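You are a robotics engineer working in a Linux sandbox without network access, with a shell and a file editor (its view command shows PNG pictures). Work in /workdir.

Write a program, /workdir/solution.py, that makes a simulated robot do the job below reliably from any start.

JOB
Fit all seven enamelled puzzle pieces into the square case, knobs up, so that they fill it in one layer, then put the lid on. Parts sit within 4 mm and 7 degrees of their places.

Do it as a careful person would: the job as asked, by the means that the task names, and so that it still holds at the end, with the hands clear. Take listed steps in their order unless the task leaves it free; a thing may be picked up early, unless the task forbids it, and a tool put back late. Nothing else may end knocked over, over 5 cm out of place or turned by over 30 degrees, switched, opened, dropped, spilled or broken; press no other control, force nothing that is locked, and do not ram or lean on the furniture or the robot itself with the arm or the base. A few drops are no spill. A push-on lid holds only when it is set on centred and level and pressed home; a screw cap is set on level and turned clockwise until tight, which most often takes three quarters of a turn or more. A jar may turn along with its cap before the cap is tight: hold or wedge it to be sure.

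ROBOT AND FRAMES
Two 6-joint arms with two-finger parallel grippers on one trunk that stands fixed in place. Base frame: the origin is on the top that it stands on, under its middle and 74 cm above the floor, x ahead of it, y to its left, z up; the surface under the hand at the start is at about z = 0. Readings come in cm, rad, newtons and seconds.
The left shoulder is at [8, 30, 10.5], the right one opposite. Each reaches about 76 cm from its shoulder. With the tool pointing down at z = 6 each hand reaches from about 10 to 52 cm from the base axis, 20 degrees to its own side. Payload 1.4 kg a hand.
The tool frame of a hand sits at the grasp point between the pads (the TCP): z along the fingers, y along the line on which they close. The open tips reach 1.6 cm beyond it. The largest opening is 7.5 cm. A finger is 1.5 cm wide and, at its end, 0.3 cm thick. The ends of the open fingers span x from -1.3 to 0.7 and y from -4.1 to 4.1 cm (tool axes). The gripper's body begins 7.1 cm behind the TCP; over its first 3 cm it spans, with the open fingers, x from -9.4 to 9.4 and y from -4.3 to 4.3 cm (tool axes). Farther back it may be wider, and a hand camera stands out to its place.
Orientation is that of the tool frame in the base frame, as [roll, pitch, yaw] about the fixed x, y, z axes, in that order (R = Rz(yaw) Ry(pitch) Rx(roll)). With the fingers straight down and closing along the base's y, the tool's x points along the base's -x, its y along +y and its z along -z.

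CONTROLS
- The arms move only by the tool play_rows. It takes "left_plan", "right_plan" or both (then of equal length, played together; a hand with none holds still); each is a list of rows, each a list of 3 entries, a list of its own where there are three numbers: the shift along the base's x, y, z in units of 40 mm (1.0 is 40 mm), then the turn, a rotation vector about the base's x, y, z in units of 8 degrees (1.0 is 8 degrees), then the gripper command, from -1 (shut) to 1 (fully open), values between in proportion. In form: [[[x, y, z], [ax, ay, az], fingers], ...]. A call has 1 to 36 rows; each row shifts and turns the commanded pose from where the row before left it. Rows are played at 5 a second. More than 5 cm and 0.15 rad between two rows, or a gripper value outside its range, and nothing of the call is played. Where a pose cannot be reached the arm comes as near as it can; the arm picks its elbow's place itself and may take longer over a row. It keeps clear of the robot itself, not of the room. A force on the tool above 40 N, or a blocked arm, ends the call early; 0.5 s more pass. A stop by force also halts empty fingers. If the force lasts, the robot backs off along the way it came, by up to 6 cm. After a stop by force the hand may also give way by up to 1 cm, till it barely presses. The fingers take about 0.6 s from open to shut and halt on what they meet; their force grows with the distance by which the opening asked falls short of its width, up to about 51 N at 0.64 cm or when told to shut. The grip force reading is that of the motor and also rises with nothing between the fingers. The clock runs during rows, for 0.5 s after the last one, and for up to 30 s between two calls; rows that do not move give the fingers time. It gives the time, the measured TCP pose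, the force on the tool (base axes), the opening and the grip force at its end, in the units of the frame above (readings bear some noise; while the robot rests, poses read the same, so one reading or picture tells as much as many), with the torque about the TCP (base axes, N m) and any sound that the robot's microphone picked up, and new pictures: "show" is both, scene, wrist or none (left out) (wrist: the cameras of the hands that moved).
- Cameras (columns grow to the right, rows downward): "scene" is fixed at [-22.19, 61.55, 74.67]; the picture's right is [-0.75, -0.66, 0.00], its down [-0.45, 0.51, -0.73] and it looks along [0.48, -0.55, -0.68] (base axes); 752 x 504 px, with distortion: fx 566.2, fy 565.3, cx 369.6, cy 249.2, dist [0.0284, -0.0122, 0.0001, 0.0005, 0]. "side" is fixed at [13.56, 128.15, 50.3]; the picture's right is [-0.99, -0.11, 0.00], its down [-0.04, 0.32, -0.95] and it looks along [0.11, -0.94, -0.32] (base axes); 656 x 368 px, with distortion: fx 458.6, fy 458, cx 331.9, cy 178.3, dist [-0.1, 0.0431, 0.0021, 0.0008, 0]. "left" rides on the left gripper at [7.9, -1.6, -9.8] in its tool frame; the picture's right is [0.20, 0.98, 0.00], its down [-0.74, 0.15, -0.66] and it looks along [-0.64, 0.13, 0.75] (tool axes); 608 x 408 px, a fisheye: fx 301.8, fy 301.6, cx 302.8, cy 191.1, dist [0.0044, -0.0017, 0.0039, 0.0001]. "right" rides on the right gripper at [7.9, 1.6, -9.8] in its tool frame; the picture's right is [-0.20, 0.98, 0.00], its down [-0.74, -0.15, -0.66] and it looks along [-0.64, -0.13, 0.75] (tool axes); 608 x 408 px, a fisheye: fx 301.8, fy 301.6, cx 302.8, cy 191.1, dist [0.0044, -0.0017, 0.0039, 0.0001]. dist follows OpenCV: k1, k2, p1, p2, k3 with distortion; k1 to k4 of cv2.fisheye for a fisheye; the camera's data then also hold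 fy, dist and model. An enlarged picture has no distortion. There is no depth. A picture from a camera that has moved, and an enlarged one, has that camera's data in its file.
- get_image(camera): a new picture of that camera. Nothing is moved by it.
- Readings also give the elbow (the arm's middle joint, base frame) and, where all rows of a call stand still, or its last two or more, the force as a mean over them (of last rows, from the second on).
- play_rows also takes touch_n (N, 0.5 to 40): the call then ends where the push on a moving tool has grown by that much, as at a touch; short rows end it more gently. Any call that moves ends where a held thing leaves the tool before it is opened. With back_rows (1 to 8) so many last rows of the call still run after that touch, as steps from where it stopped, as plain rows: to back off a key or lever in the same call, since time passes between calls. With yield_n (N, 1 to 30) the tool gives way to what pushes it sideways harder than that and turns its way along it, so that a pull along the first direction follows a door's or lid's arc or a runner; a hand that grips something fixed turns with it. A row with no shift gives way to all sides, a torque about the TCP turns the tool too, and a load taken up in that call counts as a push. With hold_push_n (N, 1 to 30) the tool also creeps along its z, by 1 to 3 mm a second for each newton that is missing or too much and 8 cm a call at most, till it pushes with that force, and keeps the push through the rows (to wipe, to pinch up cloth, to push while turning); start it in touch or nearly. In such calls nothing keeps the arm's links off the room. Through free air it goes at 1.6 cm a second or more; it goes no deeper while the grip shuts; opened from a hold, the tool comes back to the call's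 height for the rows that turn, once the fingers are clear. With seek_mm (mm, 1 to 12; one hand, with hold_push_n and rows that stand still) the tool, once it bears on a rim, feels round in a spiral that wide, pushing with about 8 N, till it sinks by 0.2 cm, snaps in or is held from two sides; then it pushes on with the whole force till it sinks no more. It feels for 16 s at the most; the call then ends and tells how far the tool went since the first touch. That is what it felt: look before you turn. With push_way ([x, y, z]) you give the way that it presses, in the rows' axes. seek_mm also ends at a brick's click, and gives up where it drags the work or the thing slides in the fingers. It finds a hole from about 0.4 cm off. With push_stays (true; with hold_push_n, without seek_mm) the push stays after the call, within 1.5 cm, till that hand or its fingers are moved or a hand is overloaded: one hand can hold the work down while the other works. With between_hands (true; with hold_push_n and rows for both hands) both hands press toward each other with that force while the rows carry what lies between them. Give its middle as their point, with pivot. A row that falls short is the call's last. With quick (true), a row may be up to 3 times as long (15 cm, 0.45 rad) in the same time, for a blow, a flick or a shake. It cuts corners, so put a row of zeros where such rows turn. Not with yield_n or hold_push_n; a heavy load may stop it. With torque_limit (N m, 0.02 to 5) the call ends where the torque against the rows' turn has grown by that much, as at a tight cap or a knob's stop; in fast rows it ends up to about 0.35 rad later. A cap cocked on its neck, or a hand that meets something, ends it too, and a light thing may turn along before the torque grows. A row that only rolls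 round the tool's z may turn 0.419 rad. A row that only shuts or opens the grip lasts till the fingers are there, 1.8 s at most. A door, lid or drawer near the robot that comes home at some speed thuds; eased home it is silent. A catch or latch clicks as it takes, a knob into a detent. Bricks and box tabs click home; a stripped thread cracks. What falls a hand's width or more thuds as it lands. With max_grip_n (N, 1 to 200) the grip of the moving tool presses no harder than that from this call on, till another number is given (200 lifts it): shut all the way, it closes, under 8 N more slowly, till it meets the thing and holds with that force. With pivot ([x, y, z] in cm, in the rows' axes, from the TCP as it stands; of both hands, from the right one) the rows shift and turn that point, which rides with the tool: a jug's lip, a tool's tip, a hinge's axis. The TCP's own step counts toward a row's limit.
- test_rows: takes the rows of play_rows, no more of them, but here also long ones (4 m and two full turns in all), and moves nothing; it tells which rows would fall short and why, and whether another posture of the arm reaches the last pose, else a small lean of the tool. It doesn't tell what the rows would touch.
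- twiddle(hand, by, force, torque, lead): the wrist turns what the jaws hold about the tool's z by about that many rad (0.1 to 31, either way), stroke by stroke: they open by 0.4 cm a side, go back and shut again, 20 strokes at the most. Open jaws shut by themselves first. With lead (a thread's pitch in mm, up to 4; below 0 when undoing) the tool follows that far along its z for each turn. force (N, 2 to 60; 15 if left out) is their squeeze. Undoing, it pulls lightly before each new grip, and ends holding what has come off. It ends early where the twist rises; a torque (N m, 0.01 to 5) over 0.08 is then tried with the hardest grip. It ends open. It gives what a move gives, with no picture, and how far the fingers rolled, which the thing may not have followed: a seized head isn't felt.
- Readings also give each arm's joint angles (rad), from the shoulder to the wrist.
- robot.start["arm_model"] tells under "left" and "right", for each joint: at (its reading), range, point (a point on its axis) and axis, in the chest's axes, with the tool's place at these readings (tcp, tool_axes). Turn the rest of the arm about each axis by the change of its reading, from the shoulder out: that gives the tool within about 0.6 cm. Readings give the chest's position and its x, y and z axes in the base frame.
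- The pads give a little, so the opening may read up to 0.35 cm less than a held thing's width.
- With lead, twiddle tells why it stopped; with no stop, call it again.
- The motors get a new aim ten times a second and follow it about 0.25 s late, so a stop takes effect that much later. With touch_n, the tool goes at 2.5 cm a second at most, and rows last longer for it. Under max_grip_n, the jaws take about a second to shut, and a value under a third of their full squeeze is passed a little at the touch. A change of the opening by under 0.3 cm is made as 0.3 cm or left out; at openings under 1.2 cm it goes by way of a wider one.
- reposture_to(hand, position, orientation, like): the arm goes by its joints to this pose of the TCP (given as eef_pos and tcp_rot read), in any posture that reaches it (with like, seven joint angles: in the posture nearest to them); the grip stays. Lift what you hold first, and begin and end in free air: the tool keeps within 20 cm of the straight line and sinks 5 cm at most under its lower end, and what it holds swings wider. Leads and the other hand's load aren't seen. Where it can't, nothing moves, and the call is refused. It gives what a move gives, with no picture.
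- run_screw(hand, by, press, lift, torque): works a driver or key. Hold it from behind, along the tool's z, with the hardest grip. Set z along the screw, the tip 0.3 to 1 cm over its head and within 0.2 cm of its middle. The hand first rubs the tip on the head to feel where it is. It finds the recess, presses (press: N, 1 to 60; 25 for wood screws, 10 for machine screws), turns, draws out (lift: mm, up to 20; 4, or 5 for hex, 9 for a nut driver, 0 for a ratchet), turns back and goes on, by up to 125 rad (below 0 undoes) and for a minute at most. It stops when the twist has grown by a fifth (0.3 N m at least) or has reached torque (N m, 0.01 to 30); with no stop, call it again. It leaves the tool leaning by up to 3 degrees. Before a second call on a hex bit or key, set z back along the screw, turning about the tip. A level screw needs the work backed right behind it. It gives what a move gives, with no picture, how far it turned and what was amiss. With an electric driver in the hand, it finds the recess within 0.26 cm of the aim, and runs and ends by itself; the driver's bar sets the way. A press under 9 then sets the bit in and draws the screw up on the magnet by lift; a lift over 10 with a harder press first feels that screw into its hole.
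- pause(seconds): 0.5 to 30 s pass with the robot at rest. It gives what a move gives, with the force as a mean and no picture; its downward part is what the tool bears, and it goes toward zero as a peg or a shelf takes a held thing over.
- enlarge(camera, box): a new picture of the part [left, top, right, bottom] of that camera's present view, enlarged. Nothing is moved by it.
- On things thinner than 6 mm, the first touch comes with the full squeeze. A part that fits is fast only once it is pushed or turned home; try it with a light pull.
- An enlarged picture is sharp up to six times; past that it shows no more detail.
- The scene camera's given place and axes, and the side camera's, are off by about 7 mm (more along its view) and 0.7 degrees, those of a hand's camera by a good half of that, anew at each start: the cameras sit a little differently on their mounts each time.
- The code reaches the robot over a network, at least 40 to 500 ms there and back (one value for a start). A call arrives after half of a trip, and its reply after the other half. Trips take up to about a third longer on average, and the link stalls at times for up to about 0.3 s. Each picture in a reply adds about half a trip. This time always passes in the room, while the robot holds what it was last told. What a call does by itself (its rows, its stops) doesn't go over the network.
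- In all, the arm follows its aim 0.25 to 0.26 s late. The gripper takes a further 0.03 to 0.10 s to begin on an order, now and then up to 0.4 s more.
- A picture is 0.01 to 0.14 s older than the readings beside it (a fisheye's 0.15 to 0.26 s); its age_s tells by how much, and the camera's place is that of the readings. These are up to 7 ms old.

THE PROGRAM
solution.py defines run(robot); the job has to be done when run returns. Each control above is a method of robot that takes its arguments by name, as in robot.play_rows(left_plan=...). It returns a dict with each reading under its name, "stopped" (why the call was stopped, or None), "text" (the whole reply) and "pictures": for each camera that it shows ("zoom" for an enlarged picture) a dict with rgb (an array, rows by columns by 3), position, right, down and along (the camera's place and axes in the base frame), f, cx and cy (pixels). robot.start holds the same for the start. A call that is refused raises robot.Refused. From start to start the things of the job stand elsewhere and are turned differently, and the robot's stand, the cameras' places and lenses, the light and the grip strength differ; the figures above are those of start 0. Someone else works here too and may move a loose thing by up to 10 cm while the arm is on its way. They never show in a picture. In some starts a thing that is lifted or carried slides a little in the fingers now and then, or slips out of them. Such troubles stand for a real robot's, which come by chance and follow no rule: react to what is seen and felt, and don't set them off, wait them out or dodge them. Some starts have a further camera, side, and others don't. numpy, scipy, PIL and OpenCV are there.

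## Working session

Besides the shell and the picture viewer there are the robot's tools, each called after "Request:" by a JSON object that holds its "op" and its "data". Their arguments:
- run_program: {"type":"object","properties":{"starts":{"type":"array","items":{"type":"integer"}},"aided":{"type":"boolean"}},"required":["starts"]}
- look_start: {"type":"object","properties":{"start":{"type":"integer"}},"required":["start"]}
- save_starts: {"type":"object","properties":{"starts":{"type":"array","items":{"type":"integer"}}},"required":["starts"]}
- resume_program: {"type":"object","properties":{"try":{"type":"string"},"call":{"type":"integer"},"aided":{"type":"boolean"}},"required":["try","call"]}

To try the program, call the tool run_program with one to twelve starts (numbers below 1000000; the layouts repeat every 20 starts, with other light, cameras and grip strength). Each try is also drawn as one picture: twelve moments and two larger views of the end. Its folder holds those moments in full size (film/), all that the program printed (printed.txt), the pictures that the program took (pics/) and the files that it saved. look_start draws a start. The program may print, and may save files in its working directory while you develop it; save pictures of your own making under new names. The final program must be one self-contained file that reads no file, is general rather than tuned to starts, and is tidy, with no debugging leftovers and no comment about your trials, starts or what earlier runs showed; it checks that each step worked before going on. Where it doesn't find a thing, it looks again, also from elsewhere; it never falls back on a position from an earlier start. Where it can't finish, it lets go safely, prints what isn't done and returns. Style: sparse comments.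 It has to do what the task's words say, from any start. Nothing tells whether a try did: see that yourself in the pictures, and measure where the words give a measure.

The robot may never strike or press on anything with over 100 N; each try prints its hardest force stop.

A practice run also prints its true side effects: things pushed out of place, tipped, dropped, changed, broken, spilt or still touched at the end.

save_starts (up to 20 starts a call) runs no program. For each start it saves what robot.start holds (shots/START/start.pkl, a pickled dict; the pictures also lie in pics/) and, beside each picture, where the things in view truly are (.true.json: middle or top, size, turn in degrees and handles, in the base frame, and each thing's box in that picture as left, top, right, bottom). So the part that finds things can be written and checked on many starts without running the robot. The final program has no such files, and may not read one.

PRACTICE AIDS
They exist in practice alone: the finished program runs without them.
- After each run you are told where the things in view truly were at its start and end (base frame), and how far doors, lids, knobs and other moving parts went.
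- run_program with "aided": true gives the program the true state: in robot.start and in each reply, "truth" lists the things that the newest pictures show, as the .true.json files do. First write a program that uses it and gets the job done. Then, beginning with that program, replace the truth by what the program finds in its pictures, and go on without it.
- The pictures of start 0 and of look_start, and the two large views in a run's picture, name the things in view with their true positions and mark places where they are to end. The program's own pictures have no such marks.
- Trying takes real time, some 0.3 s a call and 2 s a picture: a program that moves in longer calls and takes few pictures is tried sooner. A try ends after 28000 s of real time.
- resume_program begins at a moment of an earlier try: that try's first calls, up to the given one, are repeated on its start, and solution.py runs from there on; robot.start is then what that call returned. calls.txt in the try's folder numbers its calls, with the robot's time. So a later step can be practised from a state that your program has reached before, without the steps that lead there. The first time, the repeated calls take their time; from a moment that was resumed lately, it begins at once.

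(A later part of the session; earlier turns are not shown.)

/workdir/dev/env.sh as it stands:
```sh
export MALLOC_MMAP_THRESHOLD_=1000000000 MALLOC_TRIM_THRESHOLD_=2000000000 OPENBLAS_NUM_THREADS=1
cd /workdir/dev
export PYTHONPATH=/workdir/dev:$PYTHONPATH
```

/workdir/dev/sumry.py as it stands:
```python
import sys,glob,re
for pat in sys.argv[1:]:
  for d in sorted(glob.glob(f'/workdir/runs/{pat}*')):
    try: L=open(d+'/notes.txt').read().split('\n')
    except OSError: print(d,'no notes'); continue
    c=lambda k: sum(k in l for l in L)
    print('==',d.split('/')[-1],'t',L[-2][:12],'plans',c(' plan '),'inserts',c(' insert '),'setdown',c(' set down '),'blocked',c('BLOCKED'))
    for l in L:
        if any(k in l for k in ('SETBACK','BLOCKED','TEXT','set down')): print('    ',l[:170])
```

Request:
{"op": "run_program", "data": {"starts": [236,239,240,241,242,243]}}

```text
start 236: the program ran to its end; ended at 452 s after 342 calls; force stops 0; side effects: none; picture: runs/026_start236/film.png
truly, at the start (base frame, cm): square case middle [30.7, -11.0, 1.4], turned -92.0 degrees; large triangle middle [38.9, 13.2, 2.6], turned -122.0 degrees; large triangle middle [15.3, 13.1, 1.7], turned 75.0 degrees; medium triangle middle [47.7, 1.6, 2.6], turned -177.0 degrees; square block middle [50.9, 18.8, 2.6], turned -178.0 degrees; slanted block middle [28.6, 5.9, 2.6], turned -86.0 degrees; small triangle middle [25.9, -33.0, 2.6], turned 147.0 degrees; small triangle middle [23.4, -50.4, 2.5], turned 174.0 degrees; enamelled lid middle [50.9, -46.4, 3.4], turned 33.0 degrees; lid board middle [39.3, -39.5, 0.5], turned -97.0 degrees; puzzle board middle [39.6, 13.9, 0.5], turned -88.0 degrees
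truly, at the end (base frame, cm): square case middle [30.7, -11.0, 1.4], turned -92.0 degrees; large triangle middle [30.8, -7.3, 2.6], turned 178.0 degrees; large triangle middle [34.4, -11.2, 2.6], turned 88.0 degrees; medium triangle middle [25.1, -16.1, 2.6], turned 133.0 degrees; square block middle [27.2, -10.8, 2.6], turned 88.0 degrees; slanted block middle [32.3, -16.5, 2.6], turned -2.0 degrees; small triangle middle [30.7, -12.9, 2.6], turned -2.0 degrees; small triangle middle [25.4, -7.2, 2.6], turned -92.0 degrees; enamelled lid middle [30.7, -11.0, 4.7], turned 88.0 degrees
Done: all pieces are in the case and the lid is on.
real 336 s, 86 pictures, 0 setbacks

start 239: the program ran to its end; ended at 454 s after 340 calls; force stops 0; side effects: none; picture: runs/026_start239/film.png
truly, at the start (base frame, cm): square case middle [25.8, -5.5, 1.4], turned 167.0 degrees; large triangle middle [38.0, 20.4, 2.6], turned 40.0 degrees; large triangle middle [27.0, 36.7, 2.2], turned -153.0 degrees; medium triangle middle [45.4, 5.9, 2.2], turned -142.0 degrees; square block middle [49.6, 24.9, 2.6], turned -3.0 degrees; slanted block middle [25.9, 12.3, 2.6], turned -84.0 degrees; small triangle middle [31.2, -35.1, 2.6], turned -85.0 degrees; small triangle middle [26.2, -43.6, 2.6], turned 113.0 degrees; enamelled lid middle [49.8, -40.0, 3.5], turned 110.0 degrees; lid board middle [37.4, -33.7, 0.5], turned -97.0 degrees; puzzle board middle [36.7, 20.8, 0.5], turned -86.0 degrees
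truly, at the end (base frame, cm): square case middle [25.8, -5.5, 1.4], turned 167.0 degrees; large triangle middle [22.2, -4.7, 2.6], turned -103.0 degrees; large triangle middle [26.5, -1.9, 2.6], turned 167.0 degrees; medium triangle middle [30.0, -12.0, 2.6], turned -148.0 degrees; square block middle [25.0, -9.1, 2.6], turned -103.0 degrees; slanted block middle [31.5, -5.0, 2.6], turned -103.0 degrees; small triangle middle [21.2, -10.1, 2.6], turned -13.0 degrees; small triangle middle [27.7, -5.9, 2.6], turned 77.0 degrees; enamelled lid middle [25.8, -5.5, 4.7], turned 168.0 degrees
Setback: the large triangle is not seen where it lay.
Done: all pieces are in the case and the lid is on.
real 325 s, 88 pictures, 1 setbacks

start 240: the program ran to its end; ended at 455 s after 339 calls; force stops 0; side effects: none; picture: runs/026_start240/film.png
truly, at the start (base frame, cm): square case middle [38.4, -1.8, 1.4], turned 90.0 degrees; large triangle middle [36.7, 24.6, 2.6], turned 36.0 degrees; large triangle middle [24.4, 39.8, 2.5], turned 153.0 degrees; medium triangle middle [51.9, 20.9, 2.1], turned -106.0 degrees; square block middle [47.1, 40.2, 2.3], turned 138.0 degrees; slanted block middle [24.2, 17.3, 2.6], turned -88.0 degrees; small triangle middle [25.7, -41.3, 2.6], turned -140.0 degrees; small triangle middle [32.0, -23.9, 2.6], turned -58.0 degrees; enamelled lid middle [47.3, -27.3, 3.5], turned -19.0 degrees; puzzle board middle [35.5, 25.0, 0.5], turned -90.0 degrees; lid board middle [34.4, -27.4, 0.5], turned -89.0 degrees
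truly, at the end (base frame, cm): square case middle [38.4, -1.8, 1.4], turned 90.0 degrees; large triangle middle [38.5, -5.3, 2.6], turned 0.0 degrees; large triangle middle [34.7, -1.7, 2.6], turned -89.0 degrees; medium triangle middle [43.9, 3.8, 2.6], turned -44.0 degrees; square block middle [42.1, -1.6, 2.6], turned 90.0 degrees; slanted block middle [36.5, 3.7, 2.6], turned -179.0 degrees; small triangle middle [43.9, -5.4, 2.6], turned 91.0 degrees; small triangle middle [38.4, 0.1, 2.6], turned -180.0 degrees; enamelled lid middle [38.4, -1.8, 4.7], turned 1.0 degrees
Done: all pieces are in the case and the lid is on.
real 336 s, 89 pictures, 0 setbacks

start 241: the program ran to its end; ended at 694 s after 370 calls; force stops 0; side effects: none; picture: runs/026_start241/film.png
truly, at the start (base frame, cm): square case middle [31.5, -0.8, 1.4], turned -98.0 degrees; large triangle middle [38.1, 25.1, 2.6], turned 32.0 degrees; large triangle middle [21.5, 34.7, 2.3], turned 86.0 degrees; medium triangle middle [50.2, 10.7, 2.5], turned 164.0 degrees; square block middle [50.1, 30.8, 2.6], turned -7.0 degrees; slanted block middle [32.1, 13.7, 2.6], turned -6.0 degrees; small triangle middle [32.8, -21.9, 2.6], turned 23.0 degrees; small triangle middle [31.0, -32.1, 2.6], turned 124.0 degrees; enamelled lid middle [49.1, -21.5, 3.5], turned -173.0 degrees; puzzle board middle [36.8, 25.6, 0.5], turned -94.0 degrees; lid board middle [35.5, -26.0, 0.5], turned -90.0 degrees
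truly, at the end (base frame, cm): square case middle [31.5, -0.8, 1.4], turned -98.0 degrees; large triangle middle [27.8, -0.3, 2.6], turned -98.0 degrees; large triangle middle [30.9, -4.4, 2.6], turned -8.0 degrees; medium triangle middle [37.6, 3.9, 2.6], turned -52.0 degrees; square block middle [35.0, -1.3, 2.6], turned -98.0 degrees; slanted block middle [30.4, 4.9, 2.6], turned -8.0 degrees; small triangle middle [31.8, 1.1, 2.6], turned 172.0 degrees; small triangle middle [36.4, -5.2, 2.6], turned 82.0 degrees; enamelled lid middle [31.5, -0.7, 4.7], turned 82.0 degrees
Done: all pieces are in the case and the lid is on.
real 439 s, 113 pictures, 0 setbacks

start 242: the program ran to its end; ended at 457 s after 333 calls; force stops 0; side effects: none; picture: runs/026_start242/film.png
truly, at the start (base frame, cm): square case middle [30.1, -9.6, 1.4], turned -88.0 degrees; large triangle middle [36.7, 14.6, 2.6], turned 36.0 degrees; large triangle middle [24.8, 27.8, 2.6], turned -6.0 degrees; medium triangle middle [43.7, 4.6, 2.6], turned -2.0 degrees; square block middle [49.5, 30.2, 2.3], turned -35.0 degrees; slanted block middle [24.2, 7.3, 2.6], turned -88.0 degrees; small triangle middle [24.4, -30.1, 2.6], turned 28.0 degrees; small triangle middle [13.0, -40.5, 1.7], turned -64.0 degrees; enamelled lid middle [44.8, -40.5, 3.5], turned 152.0 degrees; lid board middle [38.0, -34.2, 0.5], turned -92.0 degrees; puzzle board middle [35.5, 15.0, 0.5], turned -90.0 degrees
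truly, at the end (base frame, cm): square case middle [30.1, -9.6, 1.4], turned -88.0 degrees; large triangle middle [30.2, -13.1, 2.6], turned 2.0 degrees; large triangle middle [33.8, -9.4, 2.6], turned 92.0 degrees; medium triangle middle [24.6, -4.3, 2.6], turned 47.0 degrees; square block middle [30.1, -5.9, 2.6], turned -88.0 degrees; slanted block middle [24.8, -11.5, 2.6], turned 92.0 degrees; small triangle middle [33.5, -3.9, 2.6], turned -178.0 degrees; small triangle middle [28.3, -9.6, 2.6], turned -88.0 degrees; enamelled lid middle [30.1, -9.6, 4.7], turned -178.0 degrees
Done: all pieces are in the case and the lid is on.
real 327 s, 85 pictures, 0 setbacks

start 243: the program ran to its end; ended at 526 s after 351 calls; force stops 0; side effects: none; picture: runs/026_start243/film.png
truly, at the start (base frame, cm): square case middle [32.1, -1.8, 1.4], turned -88.0 degrees; large triangle middle [37.8, 24.5, 2.6], turned 38.0 degrees; large triangle middle [27.4, 40.8, 2.3], turned 151.0 degrees; medium triangle middle [45.1, 14.8, 2.6], turned 0.0 degrees; square block middle [46.2, 35.6, 2.6], turned -134.0 degrees; slanted block middle [25.5, 16.7, 2.6], turned -86.0 degrees; small triangle middle [22.4, -22.0, 2.6], turned 77.0 degrees; small triangle middle [23.2, -39.9, 2.6], turned -163.0 degrees; enamelled lid middle [41.3, -32.2, 3.5], turned 7.0 degrees; puzzle board middle [36.5, 24.9, 0.5], turned -88.0 degrees; lid board middle [33.1, -27.5, 0.5], turned -83.0 degrees
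truly, at the end (base frame, cm): square case middle [32.1, -1.8, 1.4], turned -88.0 degrees; large triangle middle [32.3, -5.4, 2.6], turned 2.0 degrees; large triangle middle [28.6, -2.0, 2.6], turned -87.0 degrees; medium triangle middle [37.4, 3.8, 2.6], turned -43.0 degrees; square block middle [35.7, -1.7, 2.6], turned -178.0 degrees; slanted block middle [30.2, 3.6, 2.6], turned -178.0 degrees; small triangle middle [37.8, -5.0, 2.6], turned 92.0 degrees; small triangle middle [32.1, 0.0, 2.6], turned -178.0 degrees; enamelled lid middle [32.1, -1.8, 4.7], turned 2.0 degrees
Done: all pieces are in the case and the lid is on.
real 370 s, 103 pictures, 0 setbacks
```

```bash
. /workdir/dev/env.sh; python sumry.py 026; grep -vE " (steer|lower|expects|track|seated|hold) " /workdir/runs/026_start241/notes.txt | cut -c1-130 | sed -n 1,32p
```

```text
== 026_start236 t  451.8 p85 E plans 8 inserts 7 setdown 0 blocked 0
== 026_start239 t  453.5 p87 E plans 9 inserts 7 setdown 0 blocked 0
       49.0 p14 SETBACK the large triangle is not seen where it lay
== 026_start240 t  454.9 p88 E plans 9 inserts 7 setdown 0 blocked 0
== 026_start241 t  693.2 p112  plans 8 inserts 7 setdown 0 blocked 0
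== 026_start242 t  456.6 p84 E plans 8 inserts 7 setdown 0 blocked 0
== 026_start243 t  525.8 p102  plans 8 inserts 7 setdown 0 blocked 0
   8.4 p1 found left case 0.79 [31.40 0.31 -1.16] [False]
   8.4 p4 found left slanted piece 0.98 [31.93 13.74 2.53] [False]
   8.4 p5 found left medium triangle 0.95 [50.11 11.03 2.60] [False]
  30.9 p7 found right lid 1.00 [48.92 -21.62 3.30] [False]
  38.2 p10 found right small triangle 0.88 [31.25 -31.74 2.74] [False, False]
  49.4 p12 found left large triangle 1.00 [38.27 24.67 2.52] [False, False]
  49.4 p13 found left square 1.00 [50.07 30.73 2.60] [False]
  49.4 p14 found left large triangle 0.95 [22.15 34.84 3.17] [True, False]
  84.5 p21 found scene small triangle 0.61 [32.41 -36.76 2.25] [True, False]
  84.5 p24 found scene slanted piece 1.00 [32.93 10.12 2.25] [True]
  84.5 p25 found scene slanted piece 1.00 [32.92 10.12 2.25] [True]
  84.5 p27 found scene large triangle 1.00 [22.51 31.75 2.25] [True, True]
 115.2 p34 found right small triangle 0.88 [30.76 -31.69 2.39] [True, False]
 115.2 p35 found right small triangle 0.82 [30.72 -31.81 2.42] [True, False]
 129.8 p38 found right small triangle 0.94 [30.84 -31.97 2.85] [True, False]
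 139.5 p42 found right small triangle 0.78 [32.75 -22.16 2.49] [True, False]
 139.5 p42 plan large triangle left 0.06 0 [70.00 0.00] [38.06 24.60 2.39]
 166.1 p44 gripped 1.18 [-0.02 0.01 0.07 0.00 -0.01 0.00]
 174.6 p46 insert large triangle [0.00 0.06] [0.00 -0.10] 0.19
 178.6 p48 align [0.07 0.06 -0.13] 0.11
 198.9 p49 down True [-0.03 -0.04 -0.07] [-0.00 -0.03 -0.04]
 205.2 p50 plan large triangle left 0.11 0 [250.00 -7.00] [22.38 34.28 2.89]
 223.5 p52 gripped 1.15 [0.05 0.02 -0.16 -0.00 0.00 0.00]
 230.8 p54 insert large triangle [-0.06 0.00] [0.04 -0.02] 0.15
 238.4 p56 align [0.00 -0.03 -0.23] 0.08
 258.6 p57 down True [0.04 0.02 -0.02] [0.03 0.01 0.01]
 265.1 p58 plan medium triangle left 0.43 1 [280.00 14.00] [50.46 10.67 2.40]
 286.4 p60 gripped 1.15 [0.07 0.07 -0.31 0.00 -0.00 0.00]
 297.2 p62 insert medium triangle [0.08 -0.08] [-0.14 0.14] 0.25
 305.1 p64 align [-0.11 0.00 -0.00] 0.11
 334.4 p65 down True [-0.13 -0.16 -0.14] [0.07 -0.03 -0.14]
 340.8 p66 plan slanted piece left 0.00 0 [270.00 0.00] [32.24 13.26 2.46]
```

View /workdir/runs/026_start241/film.png

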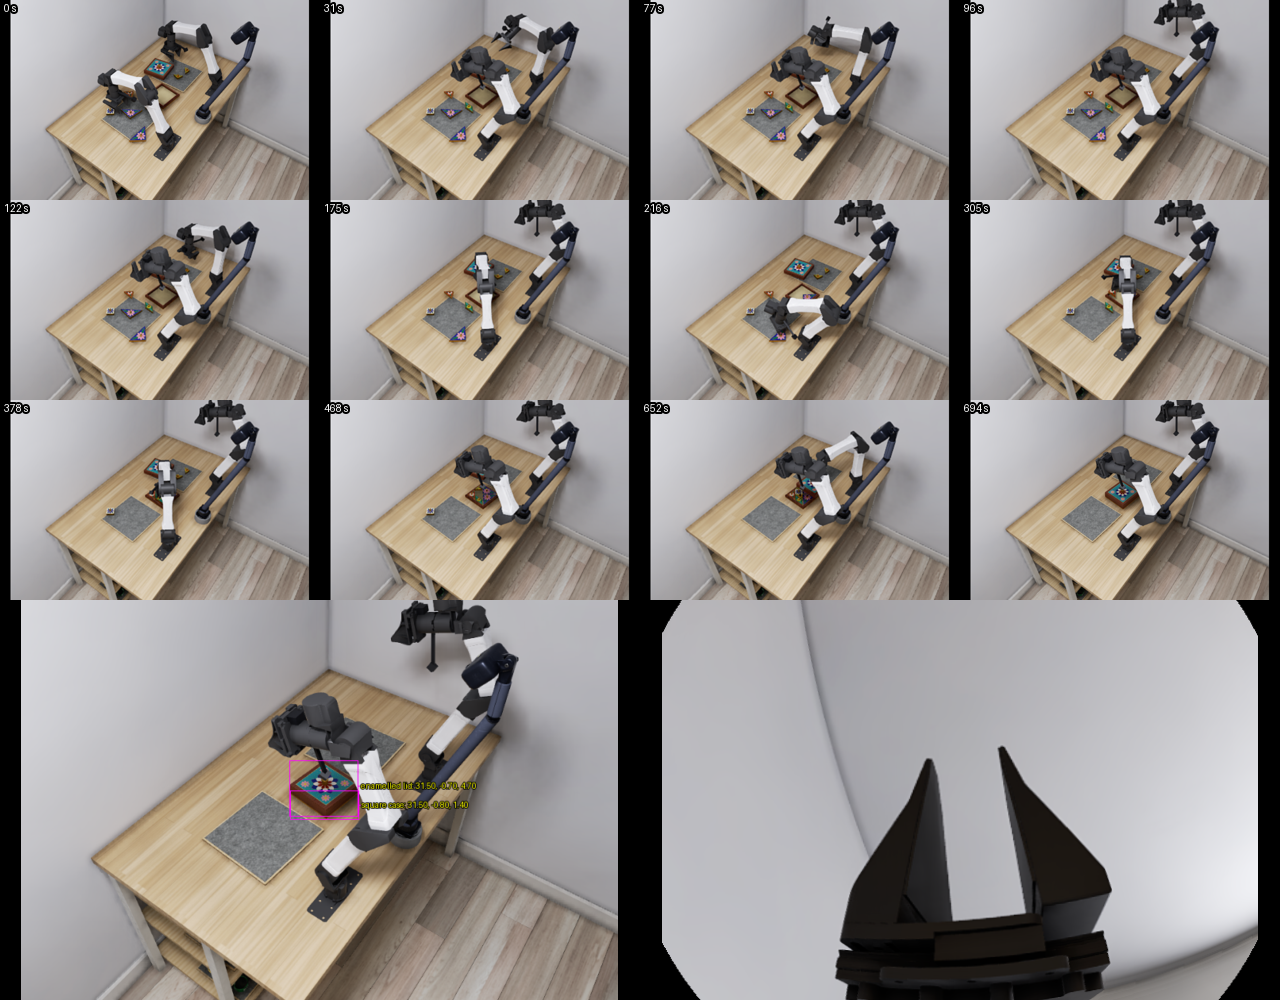

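```bash
cd /workdir; ls; ls dev dev/src; wc -l dev/src/* solution.py
```

```text
dev
pics
runs
shots
solution.py
start0
dev:
avg.py
base.py
bench.py
boot.py
build.py
casefit.py
caseposes.pkl
cbench.py
debug.py
ed.py
edge.py
env.sh
exp1.py
exp2.py
exp3.py
exp4.py
fitpar.py
fitpar2.py
kin.py
kin2.py
kin3.py
kin4.py
kin5.py
layouts.py
lib.py
m1.py
mkbench.py
mkcase.py
mkobs.py
o1.pkl
o2.pkl
obs.pkl
par.pkl
poses.pkl
probe1.py
probe2.py
probe3.py
scale.py
scenecam.pkl
src
src_old3
src_old4
src_old5
sumry.py
t_case.py
t_cc.py
t_cc2.py
t_cc3.py
t_cc4.py
t_cc5.py
t_col.py
t_cv.py
t_dark.py
t_det.py
t_fing.py
t_fric.py
t_fric2.py
t_fric3.py
t_hold.py
t_ident.py
t_pat.py
t_pat2.py
t_plan.py
t_plan2.py
t_post.py
t_q.py
t_refit.py
t_rim.py
t_rim2.py
t_scan.py
t_seat.py
t_sec.py
t_sec2.py
t_sec3.py
t_sec4.py
t_sec5.py
t_sec6.py
t_sec7.py
t_v.py
tex_large.png
tex_lid.png
tex_medium.png
tex_slanted.png
tex_small.png
tex_square.png
vis0.py

dev/src:
a_geom.py
b_models.py
c_vision.py
d_arm.py
e_world.py
f_plan.py
g_task.py
   182 dev/src/a_geom.py
   194 dev/src/b_models.py
   231 dev/src/c_vision.py
   190 dev/src/d_arm.py
   147 dev/src/e_world.py
   149 dev/src/f_plan.py
   455 dev/src/g_task.py
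  1578 solution.py
  3126 total
```

```bash
cd /workdir/dev; . ./env.sh; cat build.py; cat debug.py; cat src/a_geom.py src/b_models.py
```

```text
import glob,sys,re
src=''.join(open(f).read() for f in sorted(glob.glob('/workdir/dev/src/*.py')))
L=src.split('\n')
if 'final' in sys.argv: out='\n'.join(l.replace('  #F','') for l in L if not l.endswith('#D'))
else: out='\n'.join(l for l in L if not l.endswith('#F'))+open('/workdir/dev/debug.py').read()+''.join(open(f).read() for f in sys.argv[1:])
open('/workdir/solution.py','w').write(out); compile(out,'solution.py','exec'); print(len(out.split('\n')),'lines')

import pickle, time
class _Debug:
    job=None; log=[]; lines=[]; t=0; calls=0; setbacks=0; on=False
    def begin(s,robot): s.robot=robot; s.on=True; s.log=[]; s.lines=[]; s.t0=time.time(); s.setbacks=0
    def fmt(s,a):
        if isinstance(a,(float,np.floating)): return '%.2f'%a
        if isinstance(a,np.ndarray): return '['+' '.join('%.2f'%v for v in a.ravel())+']'
        return str(a)
    def note(s,*a): s.lines.append('%6.1f p%d '%(s.t,len(s.log)-1)+' '.join(s.fmt(v) for v in a))
    def reply(s,arm,r):
        s.t=r['time']; arm.force=np.array(r[arm.name+'_force'])
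        if r['stopped'] or 'reach' in r['text']: s.note('TEXT',r['stopped'],[l for l in r['text'].split('\n') if 'reach' in l])
    def picture(s,eye,data):
        if data is None: return
        d=dict(data); d['rgb']=cv2.imencode('.png',data['rgb'])[1]
        s.log.append(dict(eye=eye.name,data=d,camera=eye.camera.copy(),solids=list(eye.solids),q=getattr(eye,'q',None),width=getattr(eye,'width',None),hand=getattr(eye,'hand',None),t=s.t,
            things=[(t.model.name,t.pose,t.sure,t.place) for t in s.job.world.things] if s.job else None,errors=s.job.world.errors.copy() if s.job else None))
    def truth(s,arm,goal):
        tr=s.robot.get_image(camera='scene').get('truth') if 'truth' in s.robot.start else None
        if not tr: return
        c=[t for t in tr if 'case' in t['name']]; l=[t for t in tr if 'enamelled lid' in t['name']]
        if c and l: s.note('TRUTH lid-case',np.array(l[0]['centre'])-c[0]['centre']-[0,0,3.25],(l[0]['yaw']-c[0]['yaw']+45)%90-45,l[0]['tilt'],'believed',step(s.job.case.pose@goal,s.job.lid.pose)*[1,1,1,57,57,57])
    def setback(s,e):
        s.note('SETBACK',e); s.setbacks+=1
        if s.setbacks>MAXSET: raise RuntimeError('too many setbacks')
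    def end(s):
        s.note('END real %.0f s'%(time.time()-s.t0),'errors',(s.job.world.errors.reshape(6,6)*np.array([[57.3]*6,[57.3]*6,[1,1,1,57.3,57.3,57.3]]*2)))
        open('notes.txt','w').write('\n'.join(s.lines)+'\n'); pickle.dump(s.log,open('log.pkl','wb'))
        print('real %.0f s, %d pictures, %d setbacks'%(time.time()-s.t0,len(s.log),s.setbacks))
DEBUG=_Debug(); MAXSET=30
"""Fits the seven enamelled tangram pieces into their case and puts the lid on.

Lengths are in cm, angles in rad, poses are 4x4 matrices. The frame of a piece
or of the lid lies in its top face under the knob, that of the case under its middle.
"""
import itertools
from collections import namedtuple

import cv2
import numpy as np
from numpy.linalg import inv, norm
from scipy.optimize import linear_sum_assignment
from scipy.spatial import ConvexHull
from scipy.spatial.transform import Rotation

# ---------------------------------------------------------------- geometry

UP = np.array([0.0, 0.0, 1.0])


def pose(shift=(0, 0, 0), turn=(0, 0, 0)):
    """Pose(s) from a shift and a rotation vector."""
    shift, turn = np.broadcast_arrays(np.asarray(shift, float), np.asarray(turn, float))
    T = np.zeros(shift.shape[:-1] + (4, 4))
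    T[..., :3, :3] = Rotation.from_rotvec(turn.reshape(-1, 3).copy()).as_matrix().reshape(shift.shape + (3,))
    T[..., :3, 3] = shift
    T[..., 3, 3] = 1
    return T


def spin(angle, axis=2):
    return pose(turn=np.multiply.outer(angle, np.eye(3)[axis]))


def flat(x, y, z, yaw):
    return pose([x, y, z], [0, 0, yaw])


def lifted(T, height):
    return pose([0, 0, height]) @ T


def unpose(T):
    return np.r_[T[:3, 3], Rotation.from_matrix(T[:3, :3]).as_rotvec()]


def step(A, B):
    """Shift and rotation vector, in base axes, that take pose A to pose B."""
    return np.r_[B[:3, 3] - A[:3, 3], unpose(B @ inv(A))[3:]]


def stepped(T, d):
    return pose(T[:3, 3] + d[..., :3], d[..., 3:]) @ pose(-T[:3, 3]) @ T


def apply(T, points):
    return points @ np.swapaxes(T[..., :3, :3], -1, -2) + T[..., None, :3, 3]


def yaw_of(T):
    return np.arctan2(T[1, 0] - T[0, 1], T[0, 0] + T[1, 1])


def tilt_of(T):
    return np.arccos(np.clip(T[2, 2], -1, 1))


def unit(v):
    return v / norm(v, axis=-1, keepdims=True)


def at_height(outline, z):
    return np.c_[outline, np.full(len(outline), float(z))]


def prism(outline, low, high):
    return np.r_[at_height(outline, low), at_height(outline, high)]


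def circle(radius, n=10):
    a = np.arange(n) * 2 * np.pi / n
    return radius * np.c_[np.cos(a), np.sin(a)]


def square(half):
    return half * np.array([(-1.0, -1), (1, -1), (1, 1), (-1, 1)])


def inset(outline, d):
    e = unit(np.roll(outline, -1, 0) - outline)
    n = np.c_[-e[:, 1], e[:, 0]]
    m = np.roll(n, 1, 0)
    return outline + d * (n + m) / (1 + (n * m).sum(1, keepdims=True))


def solid(points):
    """The convex hull as rows (normal, offset), negative inside."""
    return np.unique(ConvexHull(points).equations.round(6), axis=0)


def column(outline):
    """The sides of an outline, without top or bottom."""
    planes = solid(prism(outline, 0, 1))
    return planes[np.abs(planes[:, 2]) < 0.5]


def outside(planes, points):
    return (points @ planes[:, :3].T + planes[:, 3]).max(-1)


def hidden(points, eye, solids, margin):
    out = np.zeros(len(points), bool)
    for planes in solids:
        start = points @ planes[:, :3].T + planes[:, 3] - margin
        rate = (eye - points) @ planes[:, :3].T + 1e-9
        t = -start / rate
        out |= np.where(rate < 0, t, 0).max(1).clip(0) < np.where(rate > 0, t, 1).min(1).clip(max=1)
    return out


# -------------------------------------------------------------- kinematics

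SHOULDER = {"left": np.array([6.0, 30, 10.5]), "right": np.array([6.0, -30, 10.5])}
LINKS = np.array([(0, 0, 0), (2, 0, 0), (0, 0, 26.4), (-6, 0, 24.5), (0, 0, 7.4), (0, 0, 0), (4.4, 0, 16.63)])
AXES = np.array([(0, 0, 1), (0, 1, 0), (0, 1, 0), (0, 1, 0), (-1, 0, 0), (0, 0, 1), (0, 0, 0)], float)
LOWEST = np.array([-2.58, -1.53, 0.035, -1.536, -1.53, -2.059])
HIGHEST = np.array([2.58, 2.05, 3.05, 1.536, 1.53, 2.059])
MIRROR = {"left": np.ones(6), "right": np.array([-1, 1, 1, 1, -1, -1])}
DOWN = spin(np.pi, 1)


def joint_angles(reply, side):
    j = reply[side + "_joint angles"]
    return np.array([-j[0], j[1], j[3], j[4], j[5] - np.pi / 2, -j[6]]) * MIRROR[side]


def chain(side, q):
    """The frames of the six joints and of the tool."""
    joints = pose(LINKS, AXES * np.r_[q, 0][:, None])
    return np.array(list(itertools.accumulate(joints, np.matmul, initial=pose(SHOULDER[side])))[1:])


def forward(side, q):
    return chain(side, q)[-1]


def inverse(side, T):
    """Joint angles for tool pose(s); nan beyond the arm's length."""
    X, Y, Z, p = np.moveaxis(T[..., :3, :], -1, 0)
    w = p - LINKS[6, 0] * X - LINKS[6, 2] * Z - SHOULDER[side]
    q1 = np.arctan2(w[..., 1], w[..., 0])

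    def across(v):
        return v[..., 1] * np.cos(q1) - v[..., 0] * np.sin(q1)

    pitch = np.arctan2(Z[..., 0] * np.cos(q1) + Z[..., 1] * np.sin(q1), Z[..., 2]) % (2 * np.pi)
    r = np.hypot(w[..., 0], w[..., 1]) - LINKS[1, 0] - LINKS[4, 2] * np.sin(pitch)
    h = w[..., 2] - LINKS[4, 2] * np.cos(pitch)
    upper, fore = norm(LINKS[2]), norm(LINKS[3])
    with np.errstate(invalid="ignore"):
        elbow = np.arccos((r * r + h * h - upper ** 2 - fore ** 2) / (2 * upper * fore))
    q2 = np.arctan2(r, h) - np.arctan2(fore * np.sin(elbow), upper + fore * np.cos(elbow))
    q3 = elbow - np.arctan2(LINKS[3, 0], LINKS[3, 2])
    q5 = np.arcsin(across(Z).clip(-1, 1))
    return np.stack([q1, q2, q3, pitch - q2 - q3, q5, np.arctan2(across(X), across(Y))], -1)


def joint_room(q):
    return np.nan_to_num(np.minimum(q - LOWEST, HIGHEST - q), nan=-1).min(-1)


def finger_corners(width):
    one = np.array([(x, y, z) for z, xs, thick in ((1.6, (-0.9, 0.4), 0.3), (0, (-2.3, 0.3), 0.7), (-5, (-7, -0.9), 3.1))
                    for x in xs for y in (width / 2, width / 2 + thick)])
    return one, one * [1, -1, 1]


def hand_solids(T, width):
    body = prism(square(1) * [6.2, 4.3] - [3.2, 0], -18, -5.5)
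    return [solid(corners) @ inv(T) for corners in (*finger_corners(width), body)]


# ------------------------------------------------------------------ models

GOLD, BRASS, WOOD = (205, 175, 80), (165, 130, 48), (110, 45, 30)
BLUE, GREEN, TEAL, PINK = (16, 20, 120), (14, 100, 55), (20, 135, 150), (215, 128, 158)
RED, YELLOW, WHITE = (165, 24, 12), (205, 170, 9), (220, 217, 208)
GRID = 3.6
FLOOR, LEDGE, RIM = 0.9, 2.1, 2.8
CASE_OUTER, CASE_INNER = 8.35, 7.25
SEARCH = 4


def blade(centre, angle, length, width, skew=1.93, n=14):
    t = np.linspace(0, 1, n + 1)
    x, y = length * t, width * np.abs(np.sin(np.pi * t ** skew)) ** 0.795
    return np.r_[np.c_[x, -y], np.c_[x, y][-2:0:-1]] @ spin(angle)[:2, :2].T + centre


def flower(centre, first, length, width, colour):
    return [(blade(centre, first + i * np.pi / 4, length, width), colour, True) for i in range(8)]


def sample(image, uv):
    rows = uv.reshape(len(uv), -1, 2).astype(np.float32)
    found = cv2.remap(image, rows, None, cv2.INTER_LINEAR, borderMode=cv2.BORDER_REPLICATE)
    return found.reshape(uv.shape[:-1] + image.shape[2:])


def tones(rgb, dull):
    """Log colours less a share of their brightness, so that shade matters little."""
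    log = np.log(rgb + 35)
    return log - dull * log.mean(-1, keepdims=True)


def peak(score, value):
    """For each row, the best place by score and its offset in steps, refined on value."""
    i, j = np.arange(len(score)), score[:, 1:-1].argmax(1) + 1
    a, b, c = value[i, j - 1], value[i, j], value[i, j + 1]
    offset = j - SEARCH + np.clip(0.5 * (a - c) / np.minimum(a - 2 * b + c, -1e-6), -1, 1)
    return (i, j), offset, b >= np.maximum(a, c)


def strips(points, normals, tangents, h, half, width):
    across = np.arange(-half, half + 1)[:, None, None] * h
    along = np.array([-1, 0, 1])[:, None] * width
    return points[:, None, None] + normals[:, None, None] * across + tangents[:, None, None] * along


class Enamel:
    """A piece or the lid: its shape, its painted top and the contours on it."""

    RES, HALF = 48, 5

    def __init__(self, name, outline, thickness, knob, symmetry, rim_colour, shapes):
        self.name, self.outline, self.thickness, self.symmetry = name, outline, thickness, symmetry
        self.knob_radius, self.top = knob
        self.radius = norm(outline, axis=1).max()
        self.corners, self.footprint = prism(outline, -thickness, 0), column(outline)
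        self.solids = [solid(self.corners), solid(prism(circle(self.knob_radius * 1.05), 0, self.top))]
        self.origin = np.abs(outline).max() + 1
        size = int(2 * self.origin * self.RES)
        image = np.full((3 * size, 3 * size, 3), rim_colour, np.uint8)
        layer = np.zeros(image.shape[:2], np.uint8)
        for j, (shape, colour, gilded) in enumerate(shapes):
            pixels = [np.round((3 * self.pixels(shape) + 1) * 16).astype(np.int32)]
            cv2.fillPoly(image, pixels, colour, shift=4)
            cv2.fillPoly(layer, pixels, j, shift=4)
            if gilded:
                cv2.polylines(image, pixels, True, GOLD, 6, shift=4)
        self.image = cv2.resize(image, (size, size), interpolation=cv2.INTER_AREA)
        layer = cv2.dilate(layer[1::3, 1::3], np.ones((5, 5), np.uint8))
        found = []
        for j, (shape, _, _) in enumerate(shapes):
            ring = np.r_[shape, shape[:1]]
            run = np.r_[0, norm(np.diff(ring, axis=0), axis=1).cumsum()]
            for s in np.arange(0.05, run[-1], 0.12 + 0.025 * self.radius):
                k = np.searchsorted(run, s) - 1
                tangent = unit(ring[k + 1] - ring[k])
                point = ring[k] + tangent * (s - run[k])
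                u, v = self.pixels(point).round().astype(int)
                if layer[v, u] <= j and norm(point) > self.knob_radius + 0.15:
                    found.append(np.r_[point, 0, tangent, 0, j])
        found = np.array(found)
        self.points, self.tangents = found[:, :3], found[:, 3:6]
        self.normals = np.cross(self.tangents, UP)
        self.telling = found[:, 6] < len(shapes) - 8
        # Brass mirrors its surroundings, so only the tint tells it from the enamel.
        self.dull = np.where((found[:, 6] == 0) & (rim_colour == BRASS), 0.9, 0.2)[:, None, None]
        self.cache = {}

    def pixels(self, points):
        return (points[..., :2] + self.origin) * self.RES

    def colours(self, points, blur):
        if blur not in self.cache:
            self.cache[blur] = cv2.GaussianBlur(self.image, (0, 0), blur * self.RES)
        return np.float32(sample(self.cache[blur], self.pixels(points)))

    def contours(self, picture, T, h, solids):
        """Matches colour profiles across the contours: points, tangents, shifts, weights, visibility."""
        lines = self.points, self.normals, self.tangents
        own = strips(*lines, h, self.HALF, h)
        mask = (outside(self.footprint, own[:, :, 1]) < h) & (norm(own[:, :, 1], axis=-1) > self.knob_radius)

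        def varying(profiles):
            m = mask[:, None, None]
            return (profiles - (profiles * m).sum(-1, keepdims=True) / m.sum(-1, keepdims=True)) * m

        expected = varying(tones(self.colours(own, 0.9 * h).mean(2), self.dull).swapaxes(1, 2)[:, None])
        seen = picture.colours(apply(T, strips(*lines, h, self.HALF + SEARCH, h)), 0.9 * h).mean(2)
        windows = varying(np.lib.stride_tricks.sliding_window_view(tones(seen, self.dull), 2 * self.HALF + 1, axis=1))
        match = (windows * expected).sum((2, 3)) / (norm(windows, axis=(2, 3)) + 0.04) / (norm(expected, axis=(2, 3)) + 0.01)
        best, offset, sharp = peak(match, match)
        visible = picture.shows(apply(T, self.points), solids + [self.solids[1] @ inv(T)], 0.03 + h)
        weight = np.clip((match[best] - 0.55) / 0.3, 0, 1) * sharp * visible
        middle = seen[:, self.HALF + SEARCH - 1:][:, :3]
        blind = ((middle.min((1, 2)) > 200) | (middle.max((1, 2)) < 45)) & (weight < 0.3)
        return self.points, self.tangents, self.normals * offset[:, None] * h, weight, visible & self.telling & ~blind


def redness(rgb, blue):
    """About 1 on the red wood of case and lid, in shade and sheen alike; the weight of blue sets it apart from tans."""
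    return (np.log(rgb + 8) @ np.float32([1, -1 - blue, blue])).clip(0, 0.35) / 0.35


class Case:
    """The case, known by the outer and inner edges of its red wood."""

    name, symmetry, thickness, top = "case", 4, 0.0, RIM
    outline = square(CASE_OUTER)
    radius = CASE_OUTER * 2 ** 0.5
    corners, footprint = prism(outline, 0, RIM), column(outline)
    solids = [solid(apply(spin(k * np.pi / 2), prism(square(1) * [0.25, CASE_INNER + 0.5] + [CASE_INNER + 0.25, 0], 0, RIM - 0.1)))
              for k in range(4)]
    SECTION = np.array([(CASE_OUTER, 0.93), (CASE_OUTER, LEDGE), (7.75, 2.66), (7.61, RIM),
                        (7.39, RIM), (CASE_INNER, 2.66), (CASE_INNER, 0.92)])

    def contours(self, picture, T, h, solids):
        eye = (inv(T) @ picture.pose)[:3, 3]
        edges = []
        for out, tangent in spin(np.arange(4) * np.pi / 2)[:, :3, :2].swapaxes(1, 2):
            bearing = np.arctan2(self.SECTION[:, 0] - eye @ out, eye[2] - self.SECTION[:, 1])
            for j, sign in ((bearing[:4].argmax(), 1), (4 + bearing[4:].argmin(), -1)):
                r, z = self.SECTION[j]
                points = out * r + z * UP + np.linspace(0.5 - r, r - 0.5, 28)[:, None] * tangent
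                at_rim = points + (eye - points) * (RIM - z) / (eye[2] - z)
                clear = (np.abs(at_rim @ tangent) < CASE_INNER - 0.3) | (sign > 0)
                edges.append(np.c_[points, sign * unit(np.cross(tangent, eye - points)), 0 * points + tangent][clear])
        points, normals, tangents = np.hsplit(np.concatenate(edges), 3)
        seen = picture.colours(apply(T, strips(points, normals, tangents, h, 3 + SEARCH, 0.15)), 0.7 * h).mean(2)
        windows = np.lib.stride_tricks.sliding_window_view(seen, 7, axis=1)
        wood, beyond = windows[..., :2].mean(-1), windows[..., 5:].mean(-1)
        drop = redness(wood, 0.4) - redness(beyond, 0.4)
        slope = ((windows[..., 4] - windows[..., 2]) * unit(beyond - wood + 1e-3)).sum(-1)
        if h > 0.1:
            slope = drop = redness(windows[..., 2], 0.4) - redness(windows[..., 4], 0.4)
        gate = np.clip((drop - 0.12) / 0.3, 0, 1)
        best, offset, sharp = peak(gate * slope, slope)
        visible = picture.shows(apply(T, points), solids, 0.1 + 2 * h)
        return points, tangents, normals * offset[:, None] * h, gate[best] * sharp * visible, visible


def piece(name, corners, symmetry, ground, leaf, petal, petal_size, leaf_sizes):
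    nominal = np.array(corners, float) * GRID
    if len(nominal) == 3:
        nominal[:, 1] -= nominal[2, 1] * (2 ** 0.5 - 1)
    reach = norm(nominal, axis=1)
    shapes = [(inset(nominal, 0.2 if ground == YELLOW else 0.228), ground, False)]
    for corner, far in zip(nominal, reach > reach.mean()):
        size = leaf_sizes[0 if far else -1]
        shapes.append((blade((0, 0), np.arctan2(corner[1], corner[0]), *size, skew=1.59), leaf, True))
    shapes += flower((0, 0), 0, *petal_size, petal)
    return Enamel(name, inset(nominal, 0.06), 1.8, (0.6, 1.6), symmetry, BRASS, shapes)


def lid():
    shapes = [(square(6.98), GOLD, False), (square(6.83), TEAL, False)]
    for centre in square(4.695):
        shapes += flower(centre, 0, 1.608, 0.341, PINK) + [(circle(0.37, 16) + centre, YELLOW, False)]
    shapes += flower((0, 0), np.pi / 8, 4.954, 1.048, BLUE) + flower((0, 0), 0, 3.978, 0.852, WHITE)
    shapes += flower((0, 0), np.pi / 8, 2.577, 0.544, RED)
    return Enamel("lid", square(CASE_OUTER), 2.9, (0.95, 2.2), 4, WOOD, shapes)


HALF_SQUARE = np.array([(-1, 0), (1, 0), (0, 1)])
LARGE = piece("large triangle", 2 * HALF_SQUARE, 1, BLUE, GREEN, PINK, (2.645, 0.58), [(5.625, 0.553), (3.005, 0.614)])
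MEDIUM = piece("medium triangle", 2 ** 0.5 * HALF_SQUARE, 1, RED, GREEN, WHITE, (1.78, 0.375), [(3.98, 0.404), (2.153, 0.404)])
SMALL = piece("small triangle", HALF_SQUARE, 1, YELLOW, GREEN, RED, (1.135, 0.24), [(2.805, 0.286), (1.513, 0.29)])
SQUARE = piece("square", [(-1, 0), (0, -1), (1, 0), (0, 1)], 4, WHITE, GREEN, BLUE, (2.175, 0.448), [(2.578, 0.469)])
SLANTED = piece("slanted piece", [(-0.5, -0.5), (1.5, -0.5), (0.5, 0.5), (-1.5, 0.5)], 2, GREEN, TEAL, YELLOW,
                (1.462, 0.304), [(4.105, 0.355), (1.84, 0.359)])
LID, CASE = lid(), Case()
PIECE_TOP, LID_TOP = FLOOR + LARGE.thickness, LEDGE + LID.thickness
```

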